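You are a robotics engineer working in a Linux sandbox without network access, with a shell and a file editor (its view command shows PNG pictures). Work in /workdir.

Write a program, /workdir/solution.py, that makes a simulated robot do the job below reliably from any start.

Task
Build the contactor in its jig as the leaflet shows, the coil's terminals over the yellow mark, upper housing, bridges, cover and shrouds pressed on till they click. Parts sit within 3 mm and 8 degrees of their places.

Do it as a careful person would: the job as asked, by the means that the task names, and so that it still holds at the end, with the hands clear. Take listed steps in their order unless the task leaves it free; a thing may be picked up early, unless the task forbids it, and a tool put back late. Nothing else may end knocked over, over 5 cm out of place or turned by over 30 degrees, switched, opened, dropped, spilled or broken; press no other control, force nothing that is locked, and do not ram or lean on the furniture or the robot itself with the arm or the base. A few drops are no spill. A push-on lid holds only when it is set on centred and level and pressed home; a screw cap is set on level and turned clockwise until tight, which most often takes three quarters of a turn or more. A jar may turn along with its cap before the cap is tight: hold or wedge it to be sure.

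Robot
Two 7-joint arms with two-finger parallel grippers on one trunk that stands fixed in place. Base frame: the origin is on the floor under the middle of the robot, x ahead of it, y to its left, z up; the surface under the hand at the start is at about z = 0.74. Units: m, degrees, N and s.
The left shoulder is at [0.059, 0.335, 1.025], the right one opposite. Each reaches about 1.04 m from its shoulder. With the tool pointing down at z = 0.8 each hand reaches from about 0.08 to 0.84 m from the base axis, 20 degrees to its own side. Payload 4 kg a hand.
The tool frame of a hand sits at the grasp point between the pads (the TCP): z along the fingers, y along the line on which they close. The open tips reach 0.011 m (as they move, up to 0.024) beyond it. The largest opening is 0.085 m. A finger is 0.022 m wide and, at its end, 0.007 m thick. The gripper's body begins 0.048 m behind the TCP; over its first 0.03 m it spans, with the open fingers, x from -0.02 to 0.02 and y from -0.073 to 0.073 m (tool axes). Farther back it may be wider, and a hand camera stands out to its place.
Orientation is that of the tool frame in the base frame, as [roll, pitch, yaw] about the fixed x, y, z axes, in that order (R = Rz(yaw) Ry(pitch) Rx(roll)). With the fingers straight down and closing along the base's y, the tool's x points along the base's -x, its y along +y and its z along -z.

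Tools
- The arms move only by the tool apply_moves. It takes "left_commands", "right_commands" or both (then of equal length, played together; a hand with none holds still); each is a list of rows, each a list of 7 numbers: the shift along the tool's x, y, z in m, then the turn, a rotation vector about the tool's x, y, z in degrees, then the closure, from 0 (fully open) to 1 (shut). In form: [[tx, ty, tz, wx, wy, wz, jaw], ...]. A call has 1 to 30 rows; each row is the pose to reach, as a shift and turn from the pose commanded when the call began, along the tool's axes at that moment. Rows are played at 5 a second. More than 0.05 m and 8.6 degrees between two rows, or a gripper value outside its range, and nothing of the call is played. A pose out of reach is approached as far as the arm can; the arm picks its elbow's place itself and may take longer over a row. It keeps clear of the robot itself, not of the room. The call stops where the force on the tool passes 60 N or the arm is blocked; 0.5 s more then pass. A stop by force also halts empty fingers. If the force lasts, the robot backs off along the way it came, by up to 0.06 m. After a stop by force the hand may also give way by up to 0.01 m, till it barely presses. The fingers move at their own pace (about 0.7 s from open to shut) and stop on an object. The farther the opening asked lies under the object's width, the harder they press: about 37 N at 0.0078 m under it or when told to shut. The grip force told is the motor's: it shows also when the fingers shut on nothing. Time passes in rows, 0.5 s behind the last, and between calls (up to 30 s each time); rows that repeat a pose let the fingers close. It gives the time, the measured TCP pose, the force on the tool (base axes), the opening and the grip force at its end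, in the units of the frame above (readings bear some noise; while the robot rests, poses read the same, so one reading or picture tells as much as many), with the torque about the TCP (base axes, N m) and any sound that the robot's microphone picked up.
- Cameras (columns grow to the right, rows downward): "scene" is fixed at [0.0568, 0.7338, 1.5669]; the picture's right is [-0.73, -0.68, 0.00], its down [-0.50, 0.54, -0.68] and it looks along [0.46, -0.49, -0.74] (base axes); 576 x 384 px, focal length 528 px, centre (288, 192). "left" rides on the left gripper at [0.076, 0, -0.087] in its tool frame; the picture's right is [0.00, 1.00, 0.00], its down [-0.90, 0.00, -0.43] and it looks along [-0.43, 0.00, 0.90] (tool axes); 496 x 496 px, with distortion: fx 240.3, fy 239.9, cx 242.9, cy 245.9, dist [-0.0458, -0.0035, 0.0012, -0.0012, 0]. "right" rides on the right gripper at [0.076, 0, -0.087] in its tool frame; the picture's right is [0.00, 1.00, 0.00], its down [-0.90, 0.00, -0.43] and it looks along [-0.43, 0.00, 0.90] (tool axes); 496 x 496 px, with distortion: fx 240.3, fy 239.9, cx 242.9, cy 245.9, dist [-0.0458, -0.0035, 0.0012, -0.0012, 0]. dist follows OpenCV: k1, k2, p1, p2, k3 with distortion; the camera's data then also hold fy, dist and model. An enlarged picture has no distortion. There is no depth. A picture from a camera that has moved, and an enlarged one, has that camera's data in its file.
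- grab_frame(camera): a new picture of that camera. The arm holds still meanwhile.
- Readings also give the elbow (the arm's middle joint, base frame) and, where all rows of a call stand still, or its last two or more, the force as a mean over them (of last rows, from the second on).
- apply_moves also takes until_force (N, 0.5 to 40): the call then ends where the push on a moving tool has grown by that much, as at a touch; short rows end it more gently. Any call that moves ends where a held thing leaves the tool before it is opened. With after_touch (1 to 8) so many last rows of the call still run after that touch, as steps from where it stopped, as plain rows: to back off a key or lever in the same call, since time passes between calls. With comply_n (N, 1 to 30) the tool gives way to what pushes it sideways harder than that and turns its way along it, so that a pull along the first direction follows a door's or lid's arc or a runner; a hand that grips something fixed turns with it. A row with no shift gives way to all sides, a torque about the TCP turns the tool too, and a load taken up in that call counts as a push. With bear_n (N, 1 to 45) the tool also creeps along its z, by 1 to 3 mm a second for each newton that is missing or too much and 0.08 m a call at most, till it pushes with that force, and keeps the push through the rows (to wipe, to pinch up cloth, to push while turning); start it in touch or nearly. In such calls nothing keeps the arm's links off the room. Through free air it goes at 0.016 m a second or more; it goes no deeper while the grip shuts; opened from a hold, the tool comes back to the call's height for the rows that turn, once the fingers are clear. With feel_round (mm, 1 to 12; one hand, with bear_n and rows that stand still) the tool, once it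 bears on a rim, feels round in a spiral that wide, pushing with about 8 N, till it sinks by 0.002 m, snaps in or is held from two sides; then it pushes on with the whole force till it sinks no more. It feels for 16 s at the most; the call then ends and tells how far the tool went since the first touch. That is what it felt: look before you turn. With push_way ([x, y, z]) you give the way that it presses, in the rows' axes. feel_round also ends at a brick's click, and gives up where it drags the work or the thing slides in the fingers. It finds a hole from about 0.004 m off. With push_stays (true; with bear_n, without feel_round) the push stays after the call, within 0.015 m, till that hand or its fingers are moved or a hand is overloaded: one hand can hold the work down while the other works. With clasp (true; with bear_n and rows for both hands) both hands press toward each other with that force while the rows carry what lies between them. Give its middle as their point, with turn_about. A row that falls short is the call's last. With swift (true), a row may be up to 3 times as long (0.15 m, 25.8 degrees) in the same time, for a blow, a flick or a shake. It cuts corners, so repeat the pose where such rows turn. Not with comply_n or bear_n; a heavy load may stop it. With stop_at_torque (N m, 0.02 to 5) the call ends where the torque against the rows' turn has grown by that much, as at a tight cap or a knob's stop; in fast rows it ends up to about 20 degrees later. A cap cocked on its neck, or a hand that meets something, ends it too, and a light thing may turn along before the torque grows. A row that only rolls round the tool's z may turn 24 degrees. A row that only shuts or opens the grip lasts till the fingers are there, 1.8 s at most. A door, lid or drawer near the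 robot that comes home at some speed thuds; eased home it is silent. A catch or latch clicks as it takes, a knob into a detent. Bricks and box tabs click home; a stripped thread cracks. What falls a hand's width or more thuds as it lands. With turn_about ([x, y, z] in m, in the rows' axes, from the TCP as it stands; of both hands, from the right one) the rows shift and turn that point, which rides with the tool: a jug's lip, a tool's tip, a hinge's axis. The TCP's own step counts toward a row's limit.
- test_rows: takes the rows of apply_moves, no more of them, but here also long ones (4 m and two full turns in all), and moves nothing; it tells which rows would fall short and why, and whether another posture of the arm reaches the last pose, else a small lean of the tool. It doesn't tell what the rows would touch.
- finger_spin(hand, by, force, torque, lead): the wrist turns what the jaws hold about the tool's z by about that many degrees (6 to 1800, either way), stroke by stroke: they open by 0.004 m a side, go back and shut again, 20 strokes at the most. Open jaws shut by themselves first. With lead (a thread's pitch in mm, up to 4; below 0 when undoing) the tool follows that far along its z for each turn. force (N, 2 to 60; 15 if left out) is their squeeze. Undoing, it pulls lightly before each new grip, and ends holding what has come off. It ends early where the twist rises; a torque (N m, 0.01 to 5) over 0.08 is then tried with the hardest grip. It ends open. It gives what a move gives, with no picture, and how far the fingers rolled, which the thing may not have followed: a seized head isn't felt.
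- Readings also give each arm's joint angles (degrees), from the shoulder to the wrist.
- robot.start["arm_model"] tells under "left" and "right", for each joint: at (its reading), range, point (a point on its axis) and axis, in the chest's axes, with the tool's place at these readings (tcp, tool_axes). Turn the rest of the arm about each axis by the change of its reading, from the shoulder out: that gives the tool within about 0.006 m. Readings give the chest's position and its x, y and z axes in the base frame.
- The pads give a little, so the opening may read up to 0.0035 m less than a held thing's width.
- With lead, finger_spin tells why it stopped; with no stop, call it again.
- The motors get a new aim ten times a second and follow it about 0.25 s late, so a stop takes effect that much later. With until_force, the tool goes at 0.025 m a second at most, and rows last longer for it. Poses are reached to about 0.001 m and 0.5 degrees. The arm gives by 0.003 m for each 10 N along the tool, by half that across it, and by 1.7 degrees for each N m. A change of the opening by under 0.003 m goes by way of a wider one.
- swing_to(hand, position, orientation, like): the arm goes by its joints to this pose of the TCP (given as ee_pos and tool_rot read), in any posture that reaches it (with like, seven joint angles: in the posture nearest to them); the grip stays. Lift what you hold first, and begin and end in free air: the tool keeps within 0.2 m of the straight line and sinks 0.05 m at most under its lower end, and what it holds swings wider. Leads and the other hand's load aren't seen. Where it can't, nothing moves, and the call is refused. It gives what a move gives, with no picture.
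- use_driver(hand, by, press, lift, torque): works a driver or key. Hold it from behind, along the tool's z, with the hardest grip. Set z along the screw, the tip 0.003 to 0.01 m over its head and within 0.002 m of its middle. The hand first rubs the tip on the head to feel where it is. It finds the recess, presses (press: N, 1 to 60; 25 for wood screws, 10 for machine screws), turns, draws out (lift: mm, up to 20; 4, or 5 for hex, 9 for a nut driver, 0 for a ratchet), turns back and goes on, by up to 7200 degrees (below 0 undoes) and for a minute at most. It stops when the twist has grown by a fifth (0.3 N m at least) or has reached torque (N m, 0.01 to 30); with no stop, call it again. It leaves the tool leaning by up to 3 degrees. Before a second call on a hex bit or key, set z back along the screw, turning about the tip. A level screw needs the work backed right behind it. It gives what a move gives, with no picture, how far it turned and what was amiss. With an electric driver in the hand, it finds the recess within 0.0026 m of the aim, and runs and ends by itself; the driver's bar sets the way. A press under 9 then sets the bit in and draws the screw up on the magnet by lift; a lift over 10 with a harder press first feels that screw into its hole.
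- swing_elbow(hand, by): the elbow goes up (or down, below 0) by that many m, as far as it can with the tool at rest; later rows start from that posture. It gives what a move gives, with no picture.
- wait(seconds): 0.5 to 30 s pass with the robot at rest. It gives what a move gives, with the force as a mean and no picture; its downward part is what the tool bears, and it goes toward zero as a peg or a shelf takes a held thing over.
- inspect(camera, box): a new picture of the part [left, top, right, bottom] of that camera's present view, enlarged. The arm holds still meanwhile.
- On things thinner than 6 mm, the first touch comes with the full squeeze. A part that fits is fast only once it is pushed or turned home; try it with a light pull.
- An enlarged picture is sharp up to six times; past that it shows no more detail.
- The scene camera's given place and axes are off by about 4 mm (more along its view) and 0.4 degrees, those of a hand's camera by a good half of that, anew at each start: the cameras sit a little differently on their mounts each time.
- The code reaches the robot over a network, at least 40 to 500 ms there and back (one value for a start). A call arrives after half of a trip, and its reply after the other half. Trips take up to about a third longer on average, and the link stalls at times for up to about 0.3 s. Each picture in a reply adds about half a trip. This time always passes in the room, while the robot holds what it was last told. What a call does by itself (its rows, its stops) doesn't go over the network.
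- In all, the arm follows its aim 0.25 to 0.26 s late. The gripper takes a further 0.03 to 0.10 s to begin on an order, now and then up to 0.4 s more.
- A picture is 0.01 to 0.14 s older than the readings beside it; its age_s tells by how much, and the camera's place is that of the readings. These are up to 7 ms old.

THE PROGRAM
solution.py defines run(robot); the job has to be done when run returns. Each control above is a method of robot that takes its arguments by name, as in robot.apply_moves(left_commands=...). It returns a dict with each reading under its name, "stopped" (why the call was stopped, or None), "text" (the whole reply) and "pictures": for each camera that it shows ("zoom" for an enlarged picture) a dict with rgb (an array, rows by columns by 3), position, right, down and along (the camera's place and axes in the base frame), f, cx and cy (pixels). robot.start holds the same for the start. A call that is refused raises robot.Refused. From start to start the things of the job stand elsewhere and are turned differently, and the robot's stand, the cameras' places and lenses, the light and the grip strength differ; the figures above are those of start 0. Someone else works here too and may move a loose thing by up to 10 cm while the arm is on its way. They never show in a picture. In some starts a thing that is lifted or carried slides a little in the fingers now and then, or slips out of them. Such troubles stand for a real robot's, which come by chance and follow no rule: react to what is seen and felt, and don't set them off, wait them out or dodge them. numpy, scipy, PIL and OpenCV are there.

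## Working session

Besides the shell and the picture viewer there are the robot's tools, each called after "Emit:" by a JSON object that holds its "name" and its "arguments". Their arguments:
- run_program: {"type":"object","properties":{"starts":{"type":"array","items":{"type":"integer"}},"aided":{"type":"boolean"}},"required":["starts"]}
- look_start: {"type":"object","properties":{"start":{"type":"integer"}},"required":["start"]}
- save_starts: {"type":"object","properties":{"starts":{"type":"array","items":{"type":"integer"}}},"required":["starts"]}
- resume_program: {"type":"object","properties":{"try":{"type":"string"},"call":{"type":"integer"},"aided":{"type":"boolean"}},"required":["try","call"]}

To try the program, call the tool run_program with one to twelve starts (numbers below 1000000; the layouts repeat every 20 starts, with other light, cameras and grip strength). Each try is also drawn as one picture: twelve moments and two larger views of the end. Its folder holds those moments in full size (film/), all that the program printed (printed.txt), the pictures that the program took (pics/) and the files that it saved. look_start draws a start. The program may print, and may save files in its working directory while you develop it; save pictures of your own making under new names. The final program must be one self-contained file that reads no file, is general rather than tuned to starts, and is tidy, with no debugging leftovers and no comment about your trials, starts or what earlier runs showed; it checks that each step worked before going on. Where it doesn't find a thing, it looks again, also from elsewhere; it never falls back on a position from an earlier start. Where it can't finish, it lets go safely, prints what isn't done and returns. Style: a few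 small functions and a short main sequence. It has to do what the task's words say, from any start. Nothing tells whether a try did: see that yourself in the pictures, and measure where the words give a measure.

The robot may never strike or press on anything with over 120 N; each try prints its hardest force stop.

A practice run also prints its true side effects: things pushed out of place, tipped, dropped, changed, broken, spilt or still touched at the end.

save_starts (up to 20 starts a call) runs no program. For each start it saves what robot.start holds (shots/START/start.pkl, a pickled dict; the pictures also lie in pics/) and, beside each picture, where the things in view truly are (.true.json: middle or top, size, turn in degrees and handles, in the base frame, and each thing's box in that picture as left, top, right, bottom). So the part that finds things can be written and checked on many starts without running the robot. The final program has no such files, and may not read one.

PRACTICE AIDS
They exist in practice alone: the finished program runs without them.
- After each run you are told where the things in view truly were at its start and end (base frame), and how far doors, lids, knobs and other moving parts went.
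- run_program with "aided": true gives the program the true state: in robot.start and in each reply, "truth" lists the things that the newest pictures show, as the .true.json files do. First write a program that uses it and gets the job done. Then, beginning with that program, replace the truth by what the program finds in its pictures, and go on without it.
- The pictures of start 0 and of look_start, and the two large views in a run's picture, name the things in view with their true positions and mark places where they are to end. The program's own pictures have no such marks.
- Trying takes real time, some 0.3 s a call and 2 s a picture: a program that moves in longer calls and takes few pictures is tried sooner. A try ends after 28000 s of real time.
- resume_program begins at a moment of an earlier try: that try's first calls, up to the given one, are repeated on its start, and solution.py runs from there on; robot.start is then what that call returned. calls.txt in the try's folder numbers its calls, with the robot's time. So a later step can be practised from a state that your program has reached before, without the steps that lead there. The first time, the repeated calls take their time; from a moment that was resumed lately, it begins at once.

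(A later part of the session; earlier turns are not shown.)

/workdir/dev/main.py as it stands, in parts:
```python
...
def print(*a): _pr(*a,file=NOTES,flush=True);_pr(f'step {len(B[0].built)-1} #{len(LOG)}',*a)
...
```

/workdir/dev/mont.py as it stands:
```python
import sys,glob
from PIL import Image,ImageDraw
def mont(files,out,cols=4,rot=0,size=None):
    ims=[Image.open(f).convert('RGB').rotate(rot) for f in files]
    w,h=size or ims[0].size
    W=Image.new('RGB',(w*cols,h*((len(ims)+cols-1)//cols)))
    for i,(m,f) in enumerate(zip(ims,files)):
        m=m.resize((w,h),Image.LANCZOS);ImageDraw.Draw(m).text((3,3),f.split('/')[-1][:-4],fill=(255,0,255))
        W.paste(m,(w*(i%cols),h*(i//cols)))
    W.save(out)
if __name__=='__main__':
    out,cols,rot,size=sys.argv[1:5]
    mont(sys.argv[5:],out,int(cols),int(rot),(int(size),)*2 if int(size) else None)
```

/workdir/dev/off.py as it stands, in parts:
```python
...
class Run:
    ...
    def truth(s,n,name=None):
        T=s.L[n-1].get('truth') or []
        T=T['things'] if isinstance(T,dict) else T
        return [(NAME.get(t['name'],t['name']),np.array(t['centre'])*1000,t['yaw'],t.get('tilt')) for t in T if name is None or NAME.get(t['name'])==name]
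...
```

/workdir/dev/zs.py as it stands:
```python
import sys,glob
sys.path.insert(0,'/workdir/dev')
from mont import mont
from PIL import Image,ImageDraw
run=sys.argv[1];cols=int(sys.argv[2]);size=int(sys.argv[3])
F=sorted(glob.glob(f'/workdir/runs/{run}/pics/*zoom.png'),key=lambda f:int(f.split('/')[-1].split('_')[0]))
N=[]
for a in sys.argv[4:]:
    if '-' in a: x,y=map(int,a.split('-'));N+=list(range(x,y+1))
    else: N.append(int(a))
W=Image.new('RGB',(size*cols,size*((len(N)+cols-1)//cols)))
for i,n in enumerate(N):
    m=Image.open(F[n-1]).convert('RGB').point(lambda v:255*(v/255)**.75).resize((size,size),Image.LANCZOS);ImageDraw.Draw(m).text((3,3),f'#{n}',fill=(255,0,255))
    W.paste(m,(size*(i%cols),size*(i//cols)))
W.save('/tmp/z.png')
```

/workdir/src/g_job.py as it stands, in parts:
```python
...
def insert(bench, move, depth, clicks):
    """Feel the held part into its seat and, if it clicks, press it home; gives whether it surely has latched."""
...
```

```bash
cd /workdir; grep -v "  step" runs/032_start5/notes.txt | sed -n '/== 0/,/== 2/p' | cut -c1-220; python - <<'E'
import sys;sys.path.insert(0,'dev')
from off import *
R=Run('032_start5')
for n in range(43,56): print(n,R.truth(n,'bobbin'),R.truth(n,'core'))
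E
python dev/zs.py 032_start5 4 380 44-55
```

```text
#36 == 0 core 156.90
#38 flat 748.00 0.45 0.46
#38 close <core 0.58 (686.8 152.4 761.0) yaw 165.4 tilt 1.1> <core 0.45 (686.8 151.7 762.7) yaw 165.3 tilt 0.0>
#38 plan True (left 2.19 13.40 [[0. 0. 8.]] 0.00 0.00)
#39 last look 0.56 0.20
#39 picked 14.10 13.40 [-0.5 -0.2  0.6] [ 0.  -0.1  0.2  0.3 -0.1  0. ]
#41 in hand 14.10 -0.20 0.69 0.69
#41 down (0 0) [-0.   0.4 -0.1 -0.   0.1  0.3] [-0.3  1.4  6.6]
#43 placed 0.49 [ 0.1 -0.5  0.9 -1.3  0.5  0.2]
#43 == 1 bobbin 254.20
#43 host core 0.49 [ 0.1 -0.1  0.  -0.   0.   0.2]
#45 yellow 189.27 0.00
#45 flat 740.00 0.48 0.49
#45 close <bobbin 0.52 (446.3 7.0 757.7) yaw 52.2 tilt 1.4> <bobbin 0.48 (445.8 6.6 756.0) yaw 52.1 tilt 0.0>
#45 plan True (left 2.24 44.10 [[ 0.  -1.1 15. ]] 0.00 0.00)
#46 last look 0.69 0.52
#46 picked 44.80 44.10 [ 0.  -0.1  0.9] [-0.2 -0.   0.4 -0.1  0.1 -0.2]
#48 in hand 44.80 0.00 0.81 0.81
#48 down (0 0) [-0.7  0.2  2.1 -0.1  0.  -0.1] [-1.4  1.2  7. ]
#49 in hand 44.80 -1.20 0.76 0.69
#49 down (0 1) [ 1.  -0.9  2.2  0.1 -0.1 -0. ] [-1.4  1.9  7.6]
#50 in hand 44.80 -1.20 0.82 0.72
#50 down (0 -1) [ 0.1  1.8  2.1  0.  -0.1 -0. ] [-1.5  1.9  6.5]
#51 in hand 44.80 -1.20 0.75 0.68
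#51 down (1 0) [ 1.1  0.9  2.2  0.2 -0.1 -0. ] [-0.5  2.1  7.4]
#52 in hand 44.80 -1.20 0.80 0.71
#52 down (-1 0) [-1.6  0.2  2.1  0.  -0.1 -0. ] [-1.1  0.   5.9]
#53 in hand 44.80 -1.20 0.76 0.68
#53 down (2 0) [ 1.2  1.  22.4  0.  -0.1 -0. ] [-0.4  0.1  6.4]
#54 in hand 44.80 -1.20 0.81 0.72
#54 down (-2 0) [-0.1  0.4  2.2  0.1 -0.2  0.3] [-0.8  2.3  5.9]
Trying again: the bobbin does not go in
#54 set down [-0.3 -0.7  2.6 -0.1  0.  -0.3] [0.2 1.2 1. ]
#54 swung [-0.8 -0.4 -0.6 -0.1 -0.1  0. ] 10.10
#56 yellow 147.03 0.00
#56 flat 748.00 0.42 0.42
#56 close <bobbin 1.00 (477.9 208.6 766.6) yaw 79.7 tilt 0.1> <bobbin 0.42 (477.7 208.3 764.0) yaw 79.8 tilt 0.0>
#56 plan True (left 2.27 44.10 [[ 0.  -1.1 15. ]] 0.00 0.00)
#57 last look 0.68 0.32
#57 picked 44.70 44.10 [-0.2  1.2  0.4] [-0.2  0.9 -0.4  0.3 -0.1 -0.1]
#58 ! 518.90 None stopped in row 15 (left hand): the held thing left the tool; the commanded pose is now the
#58 FELL SHORT [ 69.7 104.9 -26.   -0.2  -0.   82.7] [ 18.4  45.6 -14.9  86.3  14.2  50.  -31.1] (651.24 68.33 -55.41 -55.58) [588.8 -24.8 834.9] clock: 518.9 left_ee_pos: [0.5326, 0.088, 0.8093] left_tool_rot: [-179.7, 
Trying again: the left hand was stopped (stopped in row 15 (left hand): the held thing left the tool; the commanded pose is now the measured one)
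#58 lost <bobbin 0.00 (532.8 88.1 788.5) yaw -7.1 tilt 0.4> 0.00
#59 search bobbin [511.4 133.3 755.9] 1 46
#61 yellow 86.56 0.00
#61 flat None 0.22 0.57
#61 close <bobbin 0.69 (515.9 122.7 755.7) yaw -146.4 tilt 176.9> <bobbin 0.57 (517.4 124.6 758.7) yaw -146.8 tilt 168.6>
#61 plan False (left 194.21 44.10 [[ 0.1 -1.1 19.7]] 127.50 90.00)
#62 last look 0.75 0.54
#62 picked 44.50 44.10 [-0.2  0.   0.1] [ 0.2  0.3 -0.2  0.1  0.  -0.1]
#63 set down [-0.6  0.4 -0.9 -0.3 -0.   0.2] [-1.  -0.4  0. ]
#63 swung [ 1.2 -0.8 -1.6 -0.1 -0.1  0. ] -1.80
#65 yellow 126.84 0.00
#65 flat 748.00 0.49 0.51
#65 close <bobbin 1.00 (476.3 208.8 766.4) yaw 127.3 tilt 90.0> <bobbin 0.49 (474.4 208.0 765.9) yaw 177.0 tilt 90.0>
#65 plan False (left 32.53 44.10 [[ 3.9 -1.1 18.6]] 37.50 20.00)
#66 last look 0.75 0.40
#66 picked 45.00 44.10 [-0.7  0.3  0.3] [-0.7  0.1 -0.1  0.2  0.2 -0. ]
#67 set down [ 1.5 -0.1  0.8 -0.   0.4 -0.1] [ 0.3 -0.4  0.8]
#67 swung [-0.1 -0.1 -0.5 -0.3  0.2  0.1] 18.80
#69 yellow 127.22 0.00
#69 flat 748.00 0.39 0.42
#69 close <bobbin 1.00 (479.3 212.7 770.4) yaw -120.1 tilt 19.6> <bobbin 0.39 (482.0 216.0 764.0) yaw -121.3 tilt 0.0>
#69 plan True (left 2.24 44.10 [[ 0.  -1.1 15. ]] 0.00 0.00)
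#70 last look 0.67 0.50
#70 picked 44.60 44.10 [0.8 0.6 0.8] [-0.1 -0.6  0.5  0.  -0.   0.1]
#72 in hand 44.60 0.00 0.93 0.93
#72 down (0 0) [ 0.1  0.2  0.2  0.3 -0.2 -0. ] [-0.9  0.   6.1]
#74 placed 0.50 [ 0.4  0.   0.2  0.1 -0.2 -0.2]
#74 == 2 spring 688.20
43 [('bobbin', array([446.,   6., 756.]), 52.0, 0)] [('core', array([589., -25., 770.]), 90.0, 0)]
44 [('bobbin', array([446.,   6., 756.]), 52.0, 0)] [('core', array([589., -25., 770.]), 90.0, 0)]
45 [('bobbin', array([446.,   6., 756.]), 52.0, 0)] [('core', array([589., -25., 770.]), 90.0, 0)]
46 [('bobbin', array([446.,   6., 756.]), 52.0, 0)] [('core', array([589., -25., 770.]), 90.0, 0)]
47 [('bobbin', array([446.,   6., 756.]), 52.0, 0)] [('core', array([589., -25., 770.]), 90.0, 0)]
48 [('bobbin', array([588., -25., 815.]), -90.0, 0)] [('core', array([589., -25., 770.]), 90.0, 0)]
49 [('bobbin', array([587., -24., 802.]), -90.0, 1)] [('core', array([589., -24., 770.]), 90.0, 0)]
50 [('bobbin', array([587., -25., 802.]), -90.0, 0)] [('core', array([589., -25., 770.]), 90.0, 0)]
51 [('bobbin', array([589., -24., 803.]), -90.0, 0)] [('core', array([590., -25., 770.]), 90.0, 0)]
52 [('bobbin', array([589., -27., 802.]), -90.0, 0)] [('core', array([590., -26., 770.]), 90.0, 0)]
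53 [('bobbin', array([588., -24., 804.]), -90.0, 0)] [('core', array([590., -24., 770.]), 90.0, 0)]
54 [('bobbin', array([589., -25., 803.]), -90.0, 1)] [('core', array([590., -24., 770.]), 90.0, 0)]
55 [('bobbin', array([478., 208., 764.]), 80.0, 0)] [('core', array([589., -24., 770.]), 90.0, 0)]
```

View /tmp/z.png

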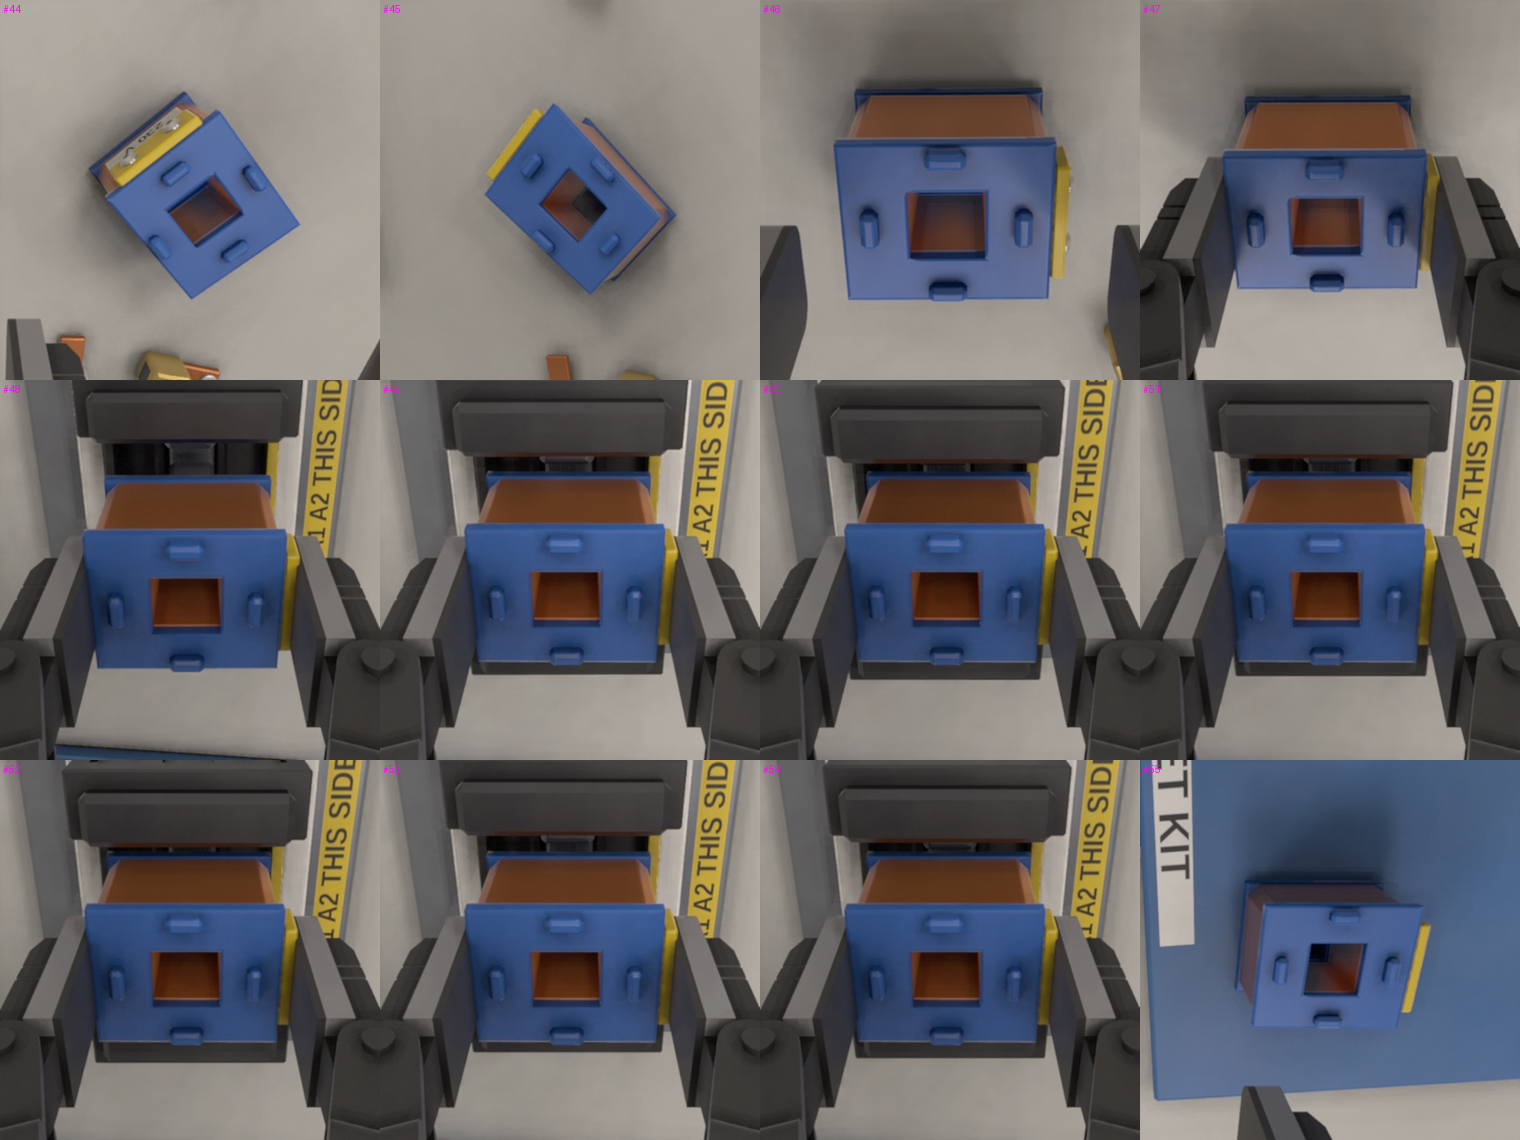

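```bash
cd /workdir; grep -v "  step\|swung\| flat " runs/032_start5/notes.txt | sed -n '/== 7/,/== 11/p' | cut -c1-200; echo; grep -v "  step\|swung\| flat " runs/032_start10/notes.txt | sed -n '/== 5/,/== 8/p' | cut -c1-200;  echo; grep -v "  step\|swung\| flat " runs/032_start14/notes.txt | sed -n '/== 6/,/== 10/p' | cut -c1-200
```

```text
#109 == 7 contact 1009.50
#109 host housing 0.49 [ 0.1  0.1 -0.  -0.  -0.  -0.1]
#111 close <contact 0.65 (703.8 -196.4 749.5) yaw -158.5 tilt 119.3> <contact 0.56 (704.5 -196.4 748.6) yaw -157.2 tilt 126.4>
#111 plan False (right 193.13 13.60 [[ 0.   6.8 13.4]] 127.50 90.00)
#112 last look 0.71 0.67
#112 picked 24.90 13.60 [0.6 0.4 0.7] [ 0.4 -0.9 -5.1 -0.1  0.4 -0.2]
Trying again: the fingers missed the contact
#114 close <contact 0.68 (483.4 -320.8 756.2) yaw -24.0 tilt 2.4> <contact 0.52 (483.2 -320.5 755.2) yaw -24.2 tilt 0.0>
#114 plan True (right 14.57 11.80 [[-3.   0.   9.3]] 0.00 0.00)
#115 last look 0.76 0.10
#115 picked 12.60 11.80 [-0.3  0.4  0. ] [-0.3  0.2 -0.1  0.   0.1 -0.3]
#117 in hand 12.60 0.00 0.54 0.54
#117 down (0 0) [-0.1  0.5 -1.5  0.1  0.1  0.1] [ 0.2 -1.   6.5]
#119 placed 0.61 [ 0.1  0.4  0.4  1.6  1.4 -0. ]
#119 == 8 contact 1103.40
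#119 host housing 0.52 [-0.3 -0.2 -0.   0.  -0.   0.2]
#121 close <contact 0.67 (590.4 -342.8 750.9) yaw 35.8 tilt 156.7> <contact 0.53 (588.7 -343.8 755.2) yaw 29.9 tilt 0.0>
#121 plan True (right 15.98 11.80 [[-3.   0.   9.3]] 0.00 0.00)
#122 last look 0.73 0.19
#122 picked 13.00 11.80 [ 0.4 -0.2 -0.1] [-0.3  0.2  0.6  0.  -0.2  0.1]
#124 in hand 13.00 0.00 0.63 0.63
#124 down (0 0) [ 0.5  1.1  0.   0.4 -0.2  0.2] [ 0.7 -1.1  5.7]
#126 placed 0.57 [ 0.3  0.5 -0.8 -1.5 -0.2  1.4]
#126 == 9 contact 1158.30
#126 host housing 0.45 [-0.   0.1 -0.  -0.   0.  -0.2]
#128 close <contact 0.56 (704.5 -196.4 748.6) yaw -157.2 tilt 126.4> <contact 0.56 (704.2 -196.8 748.7) yaw -157.2 tilt 124.8>
#128 plan False (right 193.38 13.60 [[ 0.   6.8 13.4]] 127.50 90.00)
#129 last look 0.72 0.54
#129 picked 0.00 13.60 [-2.3 -0.9  6.8] [-0.7 -0.8 -6.1  0.3  0.1 -0.2]
Trying again: the fingers missed the contact
#131 close <contact 0.56 (704.2 -196.8 748.7) yaw -157.2 tilt 124.8> <contact 0.55 (705.9 -201.9 749.7) yaw -153.3 tilt 92.9>
#131 plan False (right 71.35 13.60 [[0.  5.8 4.1]] 52.50 20.00)
#132 last look 0.74 0.70
#132 picked 13.90 13.60 [ 1.  -0.5 -0.9] [-0.2 -0.3 -0.3 -0.  -0.2  0.3]
#133 set down [ 0.2  1.1 -0.8  0.   0.2  0.2] [ 0.3 -0.3  0.7]
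#135 close <contact 1.00 (511.9 -223.6 757.8) yaw -120.7 tilt 20.0> <contact 0.58 (515.1 -225.9 755.2) yaw -120.8 tilt 0.0>
#135 plan True (right 50.53 13.60 [[ 0.  -4.4 11.3]] 37.50 0.00)
#136 last look 0.73 0.41
#136 picked 14.10 13.60 [ 0.9 -0.1 -0.5] [ 0.1  0.   0.2 -0.3  0.1  0.1]
#138 in hand 14.10 0.00 0.55 0.55
#138 down (0 0) [ 0.2 -0.7  4.5 -0.4 -0.2 -0.2] [-4.  -0.1  6.8]
#139 in hand 14.10 0.00 0.48 0.48
#139 down (0 1) [ 0.8 -0.2  0.2 -0.1 -0.5 -0.2] [-0.5 -0.1  5.8]
#141 placed 0.58 [ 1.1 -0.6 -0.4  0.7 -2.   0.5]
#141 == 10 contact 1306.80
#141 host housing 0.47 [-0.6  0.3 -0.  -0.   0.  -0.1]
#161 search contact None 18 500
#163 close <contact 0.64 (384.8 -440.9 745.9) yaw 110.8 tilt 1.1> <contact 0.56 (384.9 -441.2 747.2) yaw 110.8 tilt 0.0>
#163 plan True (right 48.02 13.60 [[ 0.   3.7 12.2]] 37.50 0.00)
#164 last look 0.75 0.34
#164 picked 13.80 13.60 [-0.2  0.9  0.4] [ 0.3 -0.1  0.   0.1  0.   0.1]
#166 in hand 13.80 0.00 0.46 0.46
#166 down (0 0) [-0.3  0.6 -0.6  0.1 -0.  -0.1] [-0.8 -0.9  5.8]
#168 placed 0.63 [-0.1  0.7  0.3  1.1 -0.9 -1. ]
#168 == 11 bridge 1463.90

#71 == 5 contact 397.20
#71 host housing 0.56 [-0.3 -0.4 -0.   0.  -0.  -0.3]
#73 close <contact 0.63 (551.9 0.7 747.2) yaw 87.2 tilt 174.7> <contact 0.52 (552.2 0.0 747.2) yaw 88.8 tilt 0.0>
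#73 plan True (left 15.27 13.60 [[ 0. -6.  7.]] 0.00 0.00)
#74 last look 0.70 0.62
#74 picked 14.00 13.60 [ 0.2 -0.3  0.2] [-0.1  0.2  0.4  0.1 -0.1  0.3]
#76 in hand 14.00 3.00 0.56 0.19
Trying again: the contact has slid in the fingers
#76 set down [ 1.1 -0.7  0.4  0.1 -0.  -0.3] [-0.2 -0.1 -0.3]
#78 close <contact 0.68 (487.6 -31.6 746.0) yaw 22.5 tilt 1.6> <contact 0.54 (488.2 -32.5 747.2) yaw 23.0 tilt 0.0>
#78 plan True (right 12.09 11.80 [[-3.   0.   9.3]] 0.00 0.00)
#79 last look 0.74 0.53
#79 picked 12.80 11.80 [-0.3  0.   0.2] [-0.1  0.2 -1.1 -0.2  0.1 -0.1]
#81 in hand 12.80 0.00 0.56 0.56
#81 down (0 0) [ 1.   0.4 -0.2 -0.3  0.1 -0.1] [-0.8 -1.5  7.2]
#83 placed 0.55 [-0.1 -0.2  0.2  0.5 -0.9  1.4]
#83 == 6 contact 486.10
#83 host housing 0.55 [-0.3  0.2  0.   0.   0.   0.3]
#85 close <contact 1.00 (593.9 208.1 755.6) yaw 19.7 tilt 0.1> <contact 0.54 (593.9 208.3 755.2) yaw 18.8 tilt 0.0>
#85 plan True (left 12.09 11.80 [[-3.   0.   9.3]] 0.00 0.00)
#86 last look 0.72 0.09
#86 picked 13.00 11.80 [-0.3  0.4  0.3] [ 0.3  0.5 -0.5  0.   0.3 -0.1]
#88 in hand 13.00 0.00 0.67 0.67
#88 down (0 0) [-0.6  0.3  3.  -0.  -0.1 -0.3] [-0.6  1.8  6.8]
#89 in hand 12.80 0.00 0.67 0.67
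#89 down (0 1) [-0.6 -1.2  2.7  0.1  0.2  0.3] [1.8 1.2 5.6]
#90 in hand 12.80 0.00 0.68 0.68
#90 down (0 -1) [ 0.2  1.3  2.2  0.4 -0.1 -0.3] [-2.  -2.5  6.5]
#91 in hand 12.80 0.20 0.64 0.64
#91 down (1 0) [ 1.9 -0.5  0.   0.1 -0.2  0. ] [-1.  -1.3  5.9]
#93 placed 0.60 [ 0.9 -1.2 -1.  -3.3 -2.   1.3]
#93 == 7 contact 590.50
#93 host housing 0.48 [ 0.5 -0.1 -0.  -0.   0.   0.3]
#95 close <contact 0.61 (426.0 -279.1 746.2) yaw 159.0 tilt 2.1> <contact 0.47 (426.1 -280.0 747.2) yaw 161.7 tilt 0.0>
#95 plan True (right 17.89 11.80 [[-0.2  0.   8.9]] 7.50 0.00)
#96 last look 0.67 0.98
#96 picked 13.30 11.80 [-1.   0.7  0.6] [ 0.5 -0.3 -0.4  0.3  0.1  0. ]
#98 in hand 13.30 0.00 0.53 0.53
#98 down (0 0) [ 0.3 -0.6  0.2 -0.1 -0.3 -0.2] [-2.  -1.3  6. ]
#100 placed 0.58 [ 2.9 -1.  -0.2 -3.9 -8.7  0.8]
Trying again: the contact does not sit in its place
#102 close <contact 1.00 (656.7 -1.6 833.6) yaw 90.3 tilt 0.0> <contact 0.58 (657.2 0.2 834.3) yaw 90.3 tilt 9.6>
#102 plan True (left 19.84 11.80 [[-2.6  0.  10.4]] 7.50 0.00)
#103 last look 0.62 0.79
#103 picked 13.10 11.80 [-0.6  0.2 -0.7] [-0.4  0.   0.9 -0.2  0.3 -0.2]
#105 in hand 13.10 0.00 0.64 0.64
#105 down (0 0) [-0.2  0.  -1.4 -0.1 -0.2 -0.3] [ 0.5 -0.2  5.7]
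#107 placed 0.57 [ 0.2  0.7  0.3  3.   1.9 -1.6]
#107 == 8 contact 699.30

#78 == 6 contact 583.90
#78 host housing 0.53 [-0.5 -0.1 -0.  -0.   0.   0.2]
#80 close <contact 0.61 (662.6 -80.4 748.3) yaw -179.8 tilt 4.3> <contact 0.49 (662.9 -80.8 747.2) yaw 178.3 tilt 0.0>
#80 plan True (right 16.68 13.60 [[0. 6. 7.]] 0.00 0.00)
#81 last look 0.76 0.52
#81 picked 14.20 13.60 [ 0.3 -0.5  0. ] [-0.6 -0.1 -0.5 -0.1 -0.   0.1]
#83 in hand 14.20 -8.00 0.58 0.45
Trying again: the contact has slid in the fingers
#83 set down [ 0.2  1.2  0.4  0.1 -0.1  0.2] [-0.6 -0.1  0.4]
#85 close <contact 0.62 (436.6 -110.8 750.6) yaw -112.3 tilt 89.0> <contact 0.55 (437.3 -110.5 749.7) yaw -112.0 tilt 91.6>
#85 plan False (right 201.76 13.60 [[ 0.  -3.5 15.6]] 105.00 90.00)
#86 last look 0.80 0.03
#86 picked 13.70 13.60 [ 0.1 -0.4  1.1] [-0.1  0.  -0.5  0.1  0.1  0. ]
#87 set down [ 0.  -0.1  0.7 -0.1 -0.3 -0.1] [ 0.3 -0.6  1.3]
#89 close <contact 0.65 (345.7 1.2 748.8) yaw -115.8 tilt 0.3> <contact 0.51 (345.0 1.4 747.2) yaw -114.7 tilt 0.0>
#89 plan True (left 13.99 11.80 [[-3.   0.   9.3]] 0.00 0.00)
#90 last look 0.62 0.44
#90 picked 13.50 11.80 [-0.5 -1.   0.2] [-0.3  0.5  0.   0.  -0.  -0. ]
#92 in hand 13.50 0.00 0.84 0.84
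#92 down (0 0) [ 1.   0.7 -0.4  0.3 -0.3 -0.2] [0.1 1.2 7.2]
#94 placed 0.55 [ 0.9  0.4 -0.7 -2.2 -2.3  0.3]
#94 == 7 contact 735.20
#94 host housing 0.51 [ 0.5  0.  -0.   0.  -0.  -0.3]
#96 close <contact 1.00 (519.6 -218.4 755.6) yaw 20.2 tilt 0.1> <contact 0.44 (519.9 -218.5 755.2) yaw 20.9 tilt 0.0>
#96 plan True (right 12.09 11.80 [[-3.   0.   9.3]] 0.00 0.00)
#97 last look 0.68 0.21
#97 picked 12.90 11.80 [-0.4  0.6  0.4] [-0.   0.6  0.1  0.2  0.2  0.2]
#99 in hand 12.90 7.20 0.33 0.33
#99 down (0 0) [ 1.3 -1.3 -0.6 -0.  -0.4 -0.2] [-1.5 -0.2  6.4]
#101 placed 0.55 [ 1.2 -2.  -0.4 -1.9 -0.4  1.7]
#101 == 8 contact 812.50
#101 host housing 0.44 [ 0.   0.4  0.   0.  -0.   0.4]
#103 close <contact 1.00 (420.2 -250.4 754.0) yaw -179.7 tilt 90.1> <contact 0.56 (420.7 -249.7 753.9) yaw -179.4 tilt 90.0>
#103 plan False (right 54.84 13.60 [[ 0.  -5.5  4.2]] 45.00 20.00)
#104 last look 0.79 0.75
#104 picked 13.80 13.60 [-1.   0.8  0.6] [-0.4 -0.2 -0.9  0.  -0.  -0.1]
#105 set down [ 0.9  1.5  0.2  0.1 -0.1  0.1] [-0.3  0.4  0.5]
#107 close <contact 1.00 (435.0 -238.7 756.5) yaw -159.8 tilt 19.9> <contact 0.53 (434.0 -234.6 755.2) yaw -159.4 tilt 0.0>
#107 plan True (right 14.30 11.80 [[-0.2  0.   8.9]] 7.50 0.00)
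#108 last look 0.61 0.43
#108 picked 13.10 11.80 [ 0.7 -0.4  0.2] [ 0.  -0.5  0.8  0.1 -0.  -0.1]
#110 in hand 13.10 0.00 0.72 0.72
#110 down (0 0) [ 0.2  0.5 -0.4  0.1  0.  -0.1] [ 0.  -0.1  7.7]
#112 placed 0.58 [-0.3  1.2  0.1  3.6 -0.7 -1.5]
#112 == 9 contact 913.70
#112 host housing 0.47 [-0.4  0.3 -0.   0.   0.  -0. ]
#114 close <contact 0.52 (508.4 -378.0 746.0) yaw 2.1 tilt 178.9> <contact 0.50 (508.3 -378.6 747.2) yaw 2.0 tilt 0.0>
#114 plan True (right 35.91 13.60 [[ 0.   4.5 11.9]] 22.50 0.00)
#115 last look 0.73 0.91
#115 picked 14.20 13.60 [-0.9  0.   1.3] [ 0.  -0.2  0.1  0.1 -0.  -0. ]
#117 in hand 14.20 0.00 0.61 0.61
#117 down (0 0) [ 1.6  0.5  2.2 -0.1  0.1  0.1] [-0.4 -0.3  6.5]
#118 in hand 14.20 0.20 0.52 0.52
#118 down (0 1) [-1.  -0.6 -0.6 -0.   0.3  0. ] [-1.4  0.2  6.2]
#120 placed 0.61 [-0.  -1.4 -0.2 -3.2 -1.7  1.8]
#120 == 10 contact 1000.70
```

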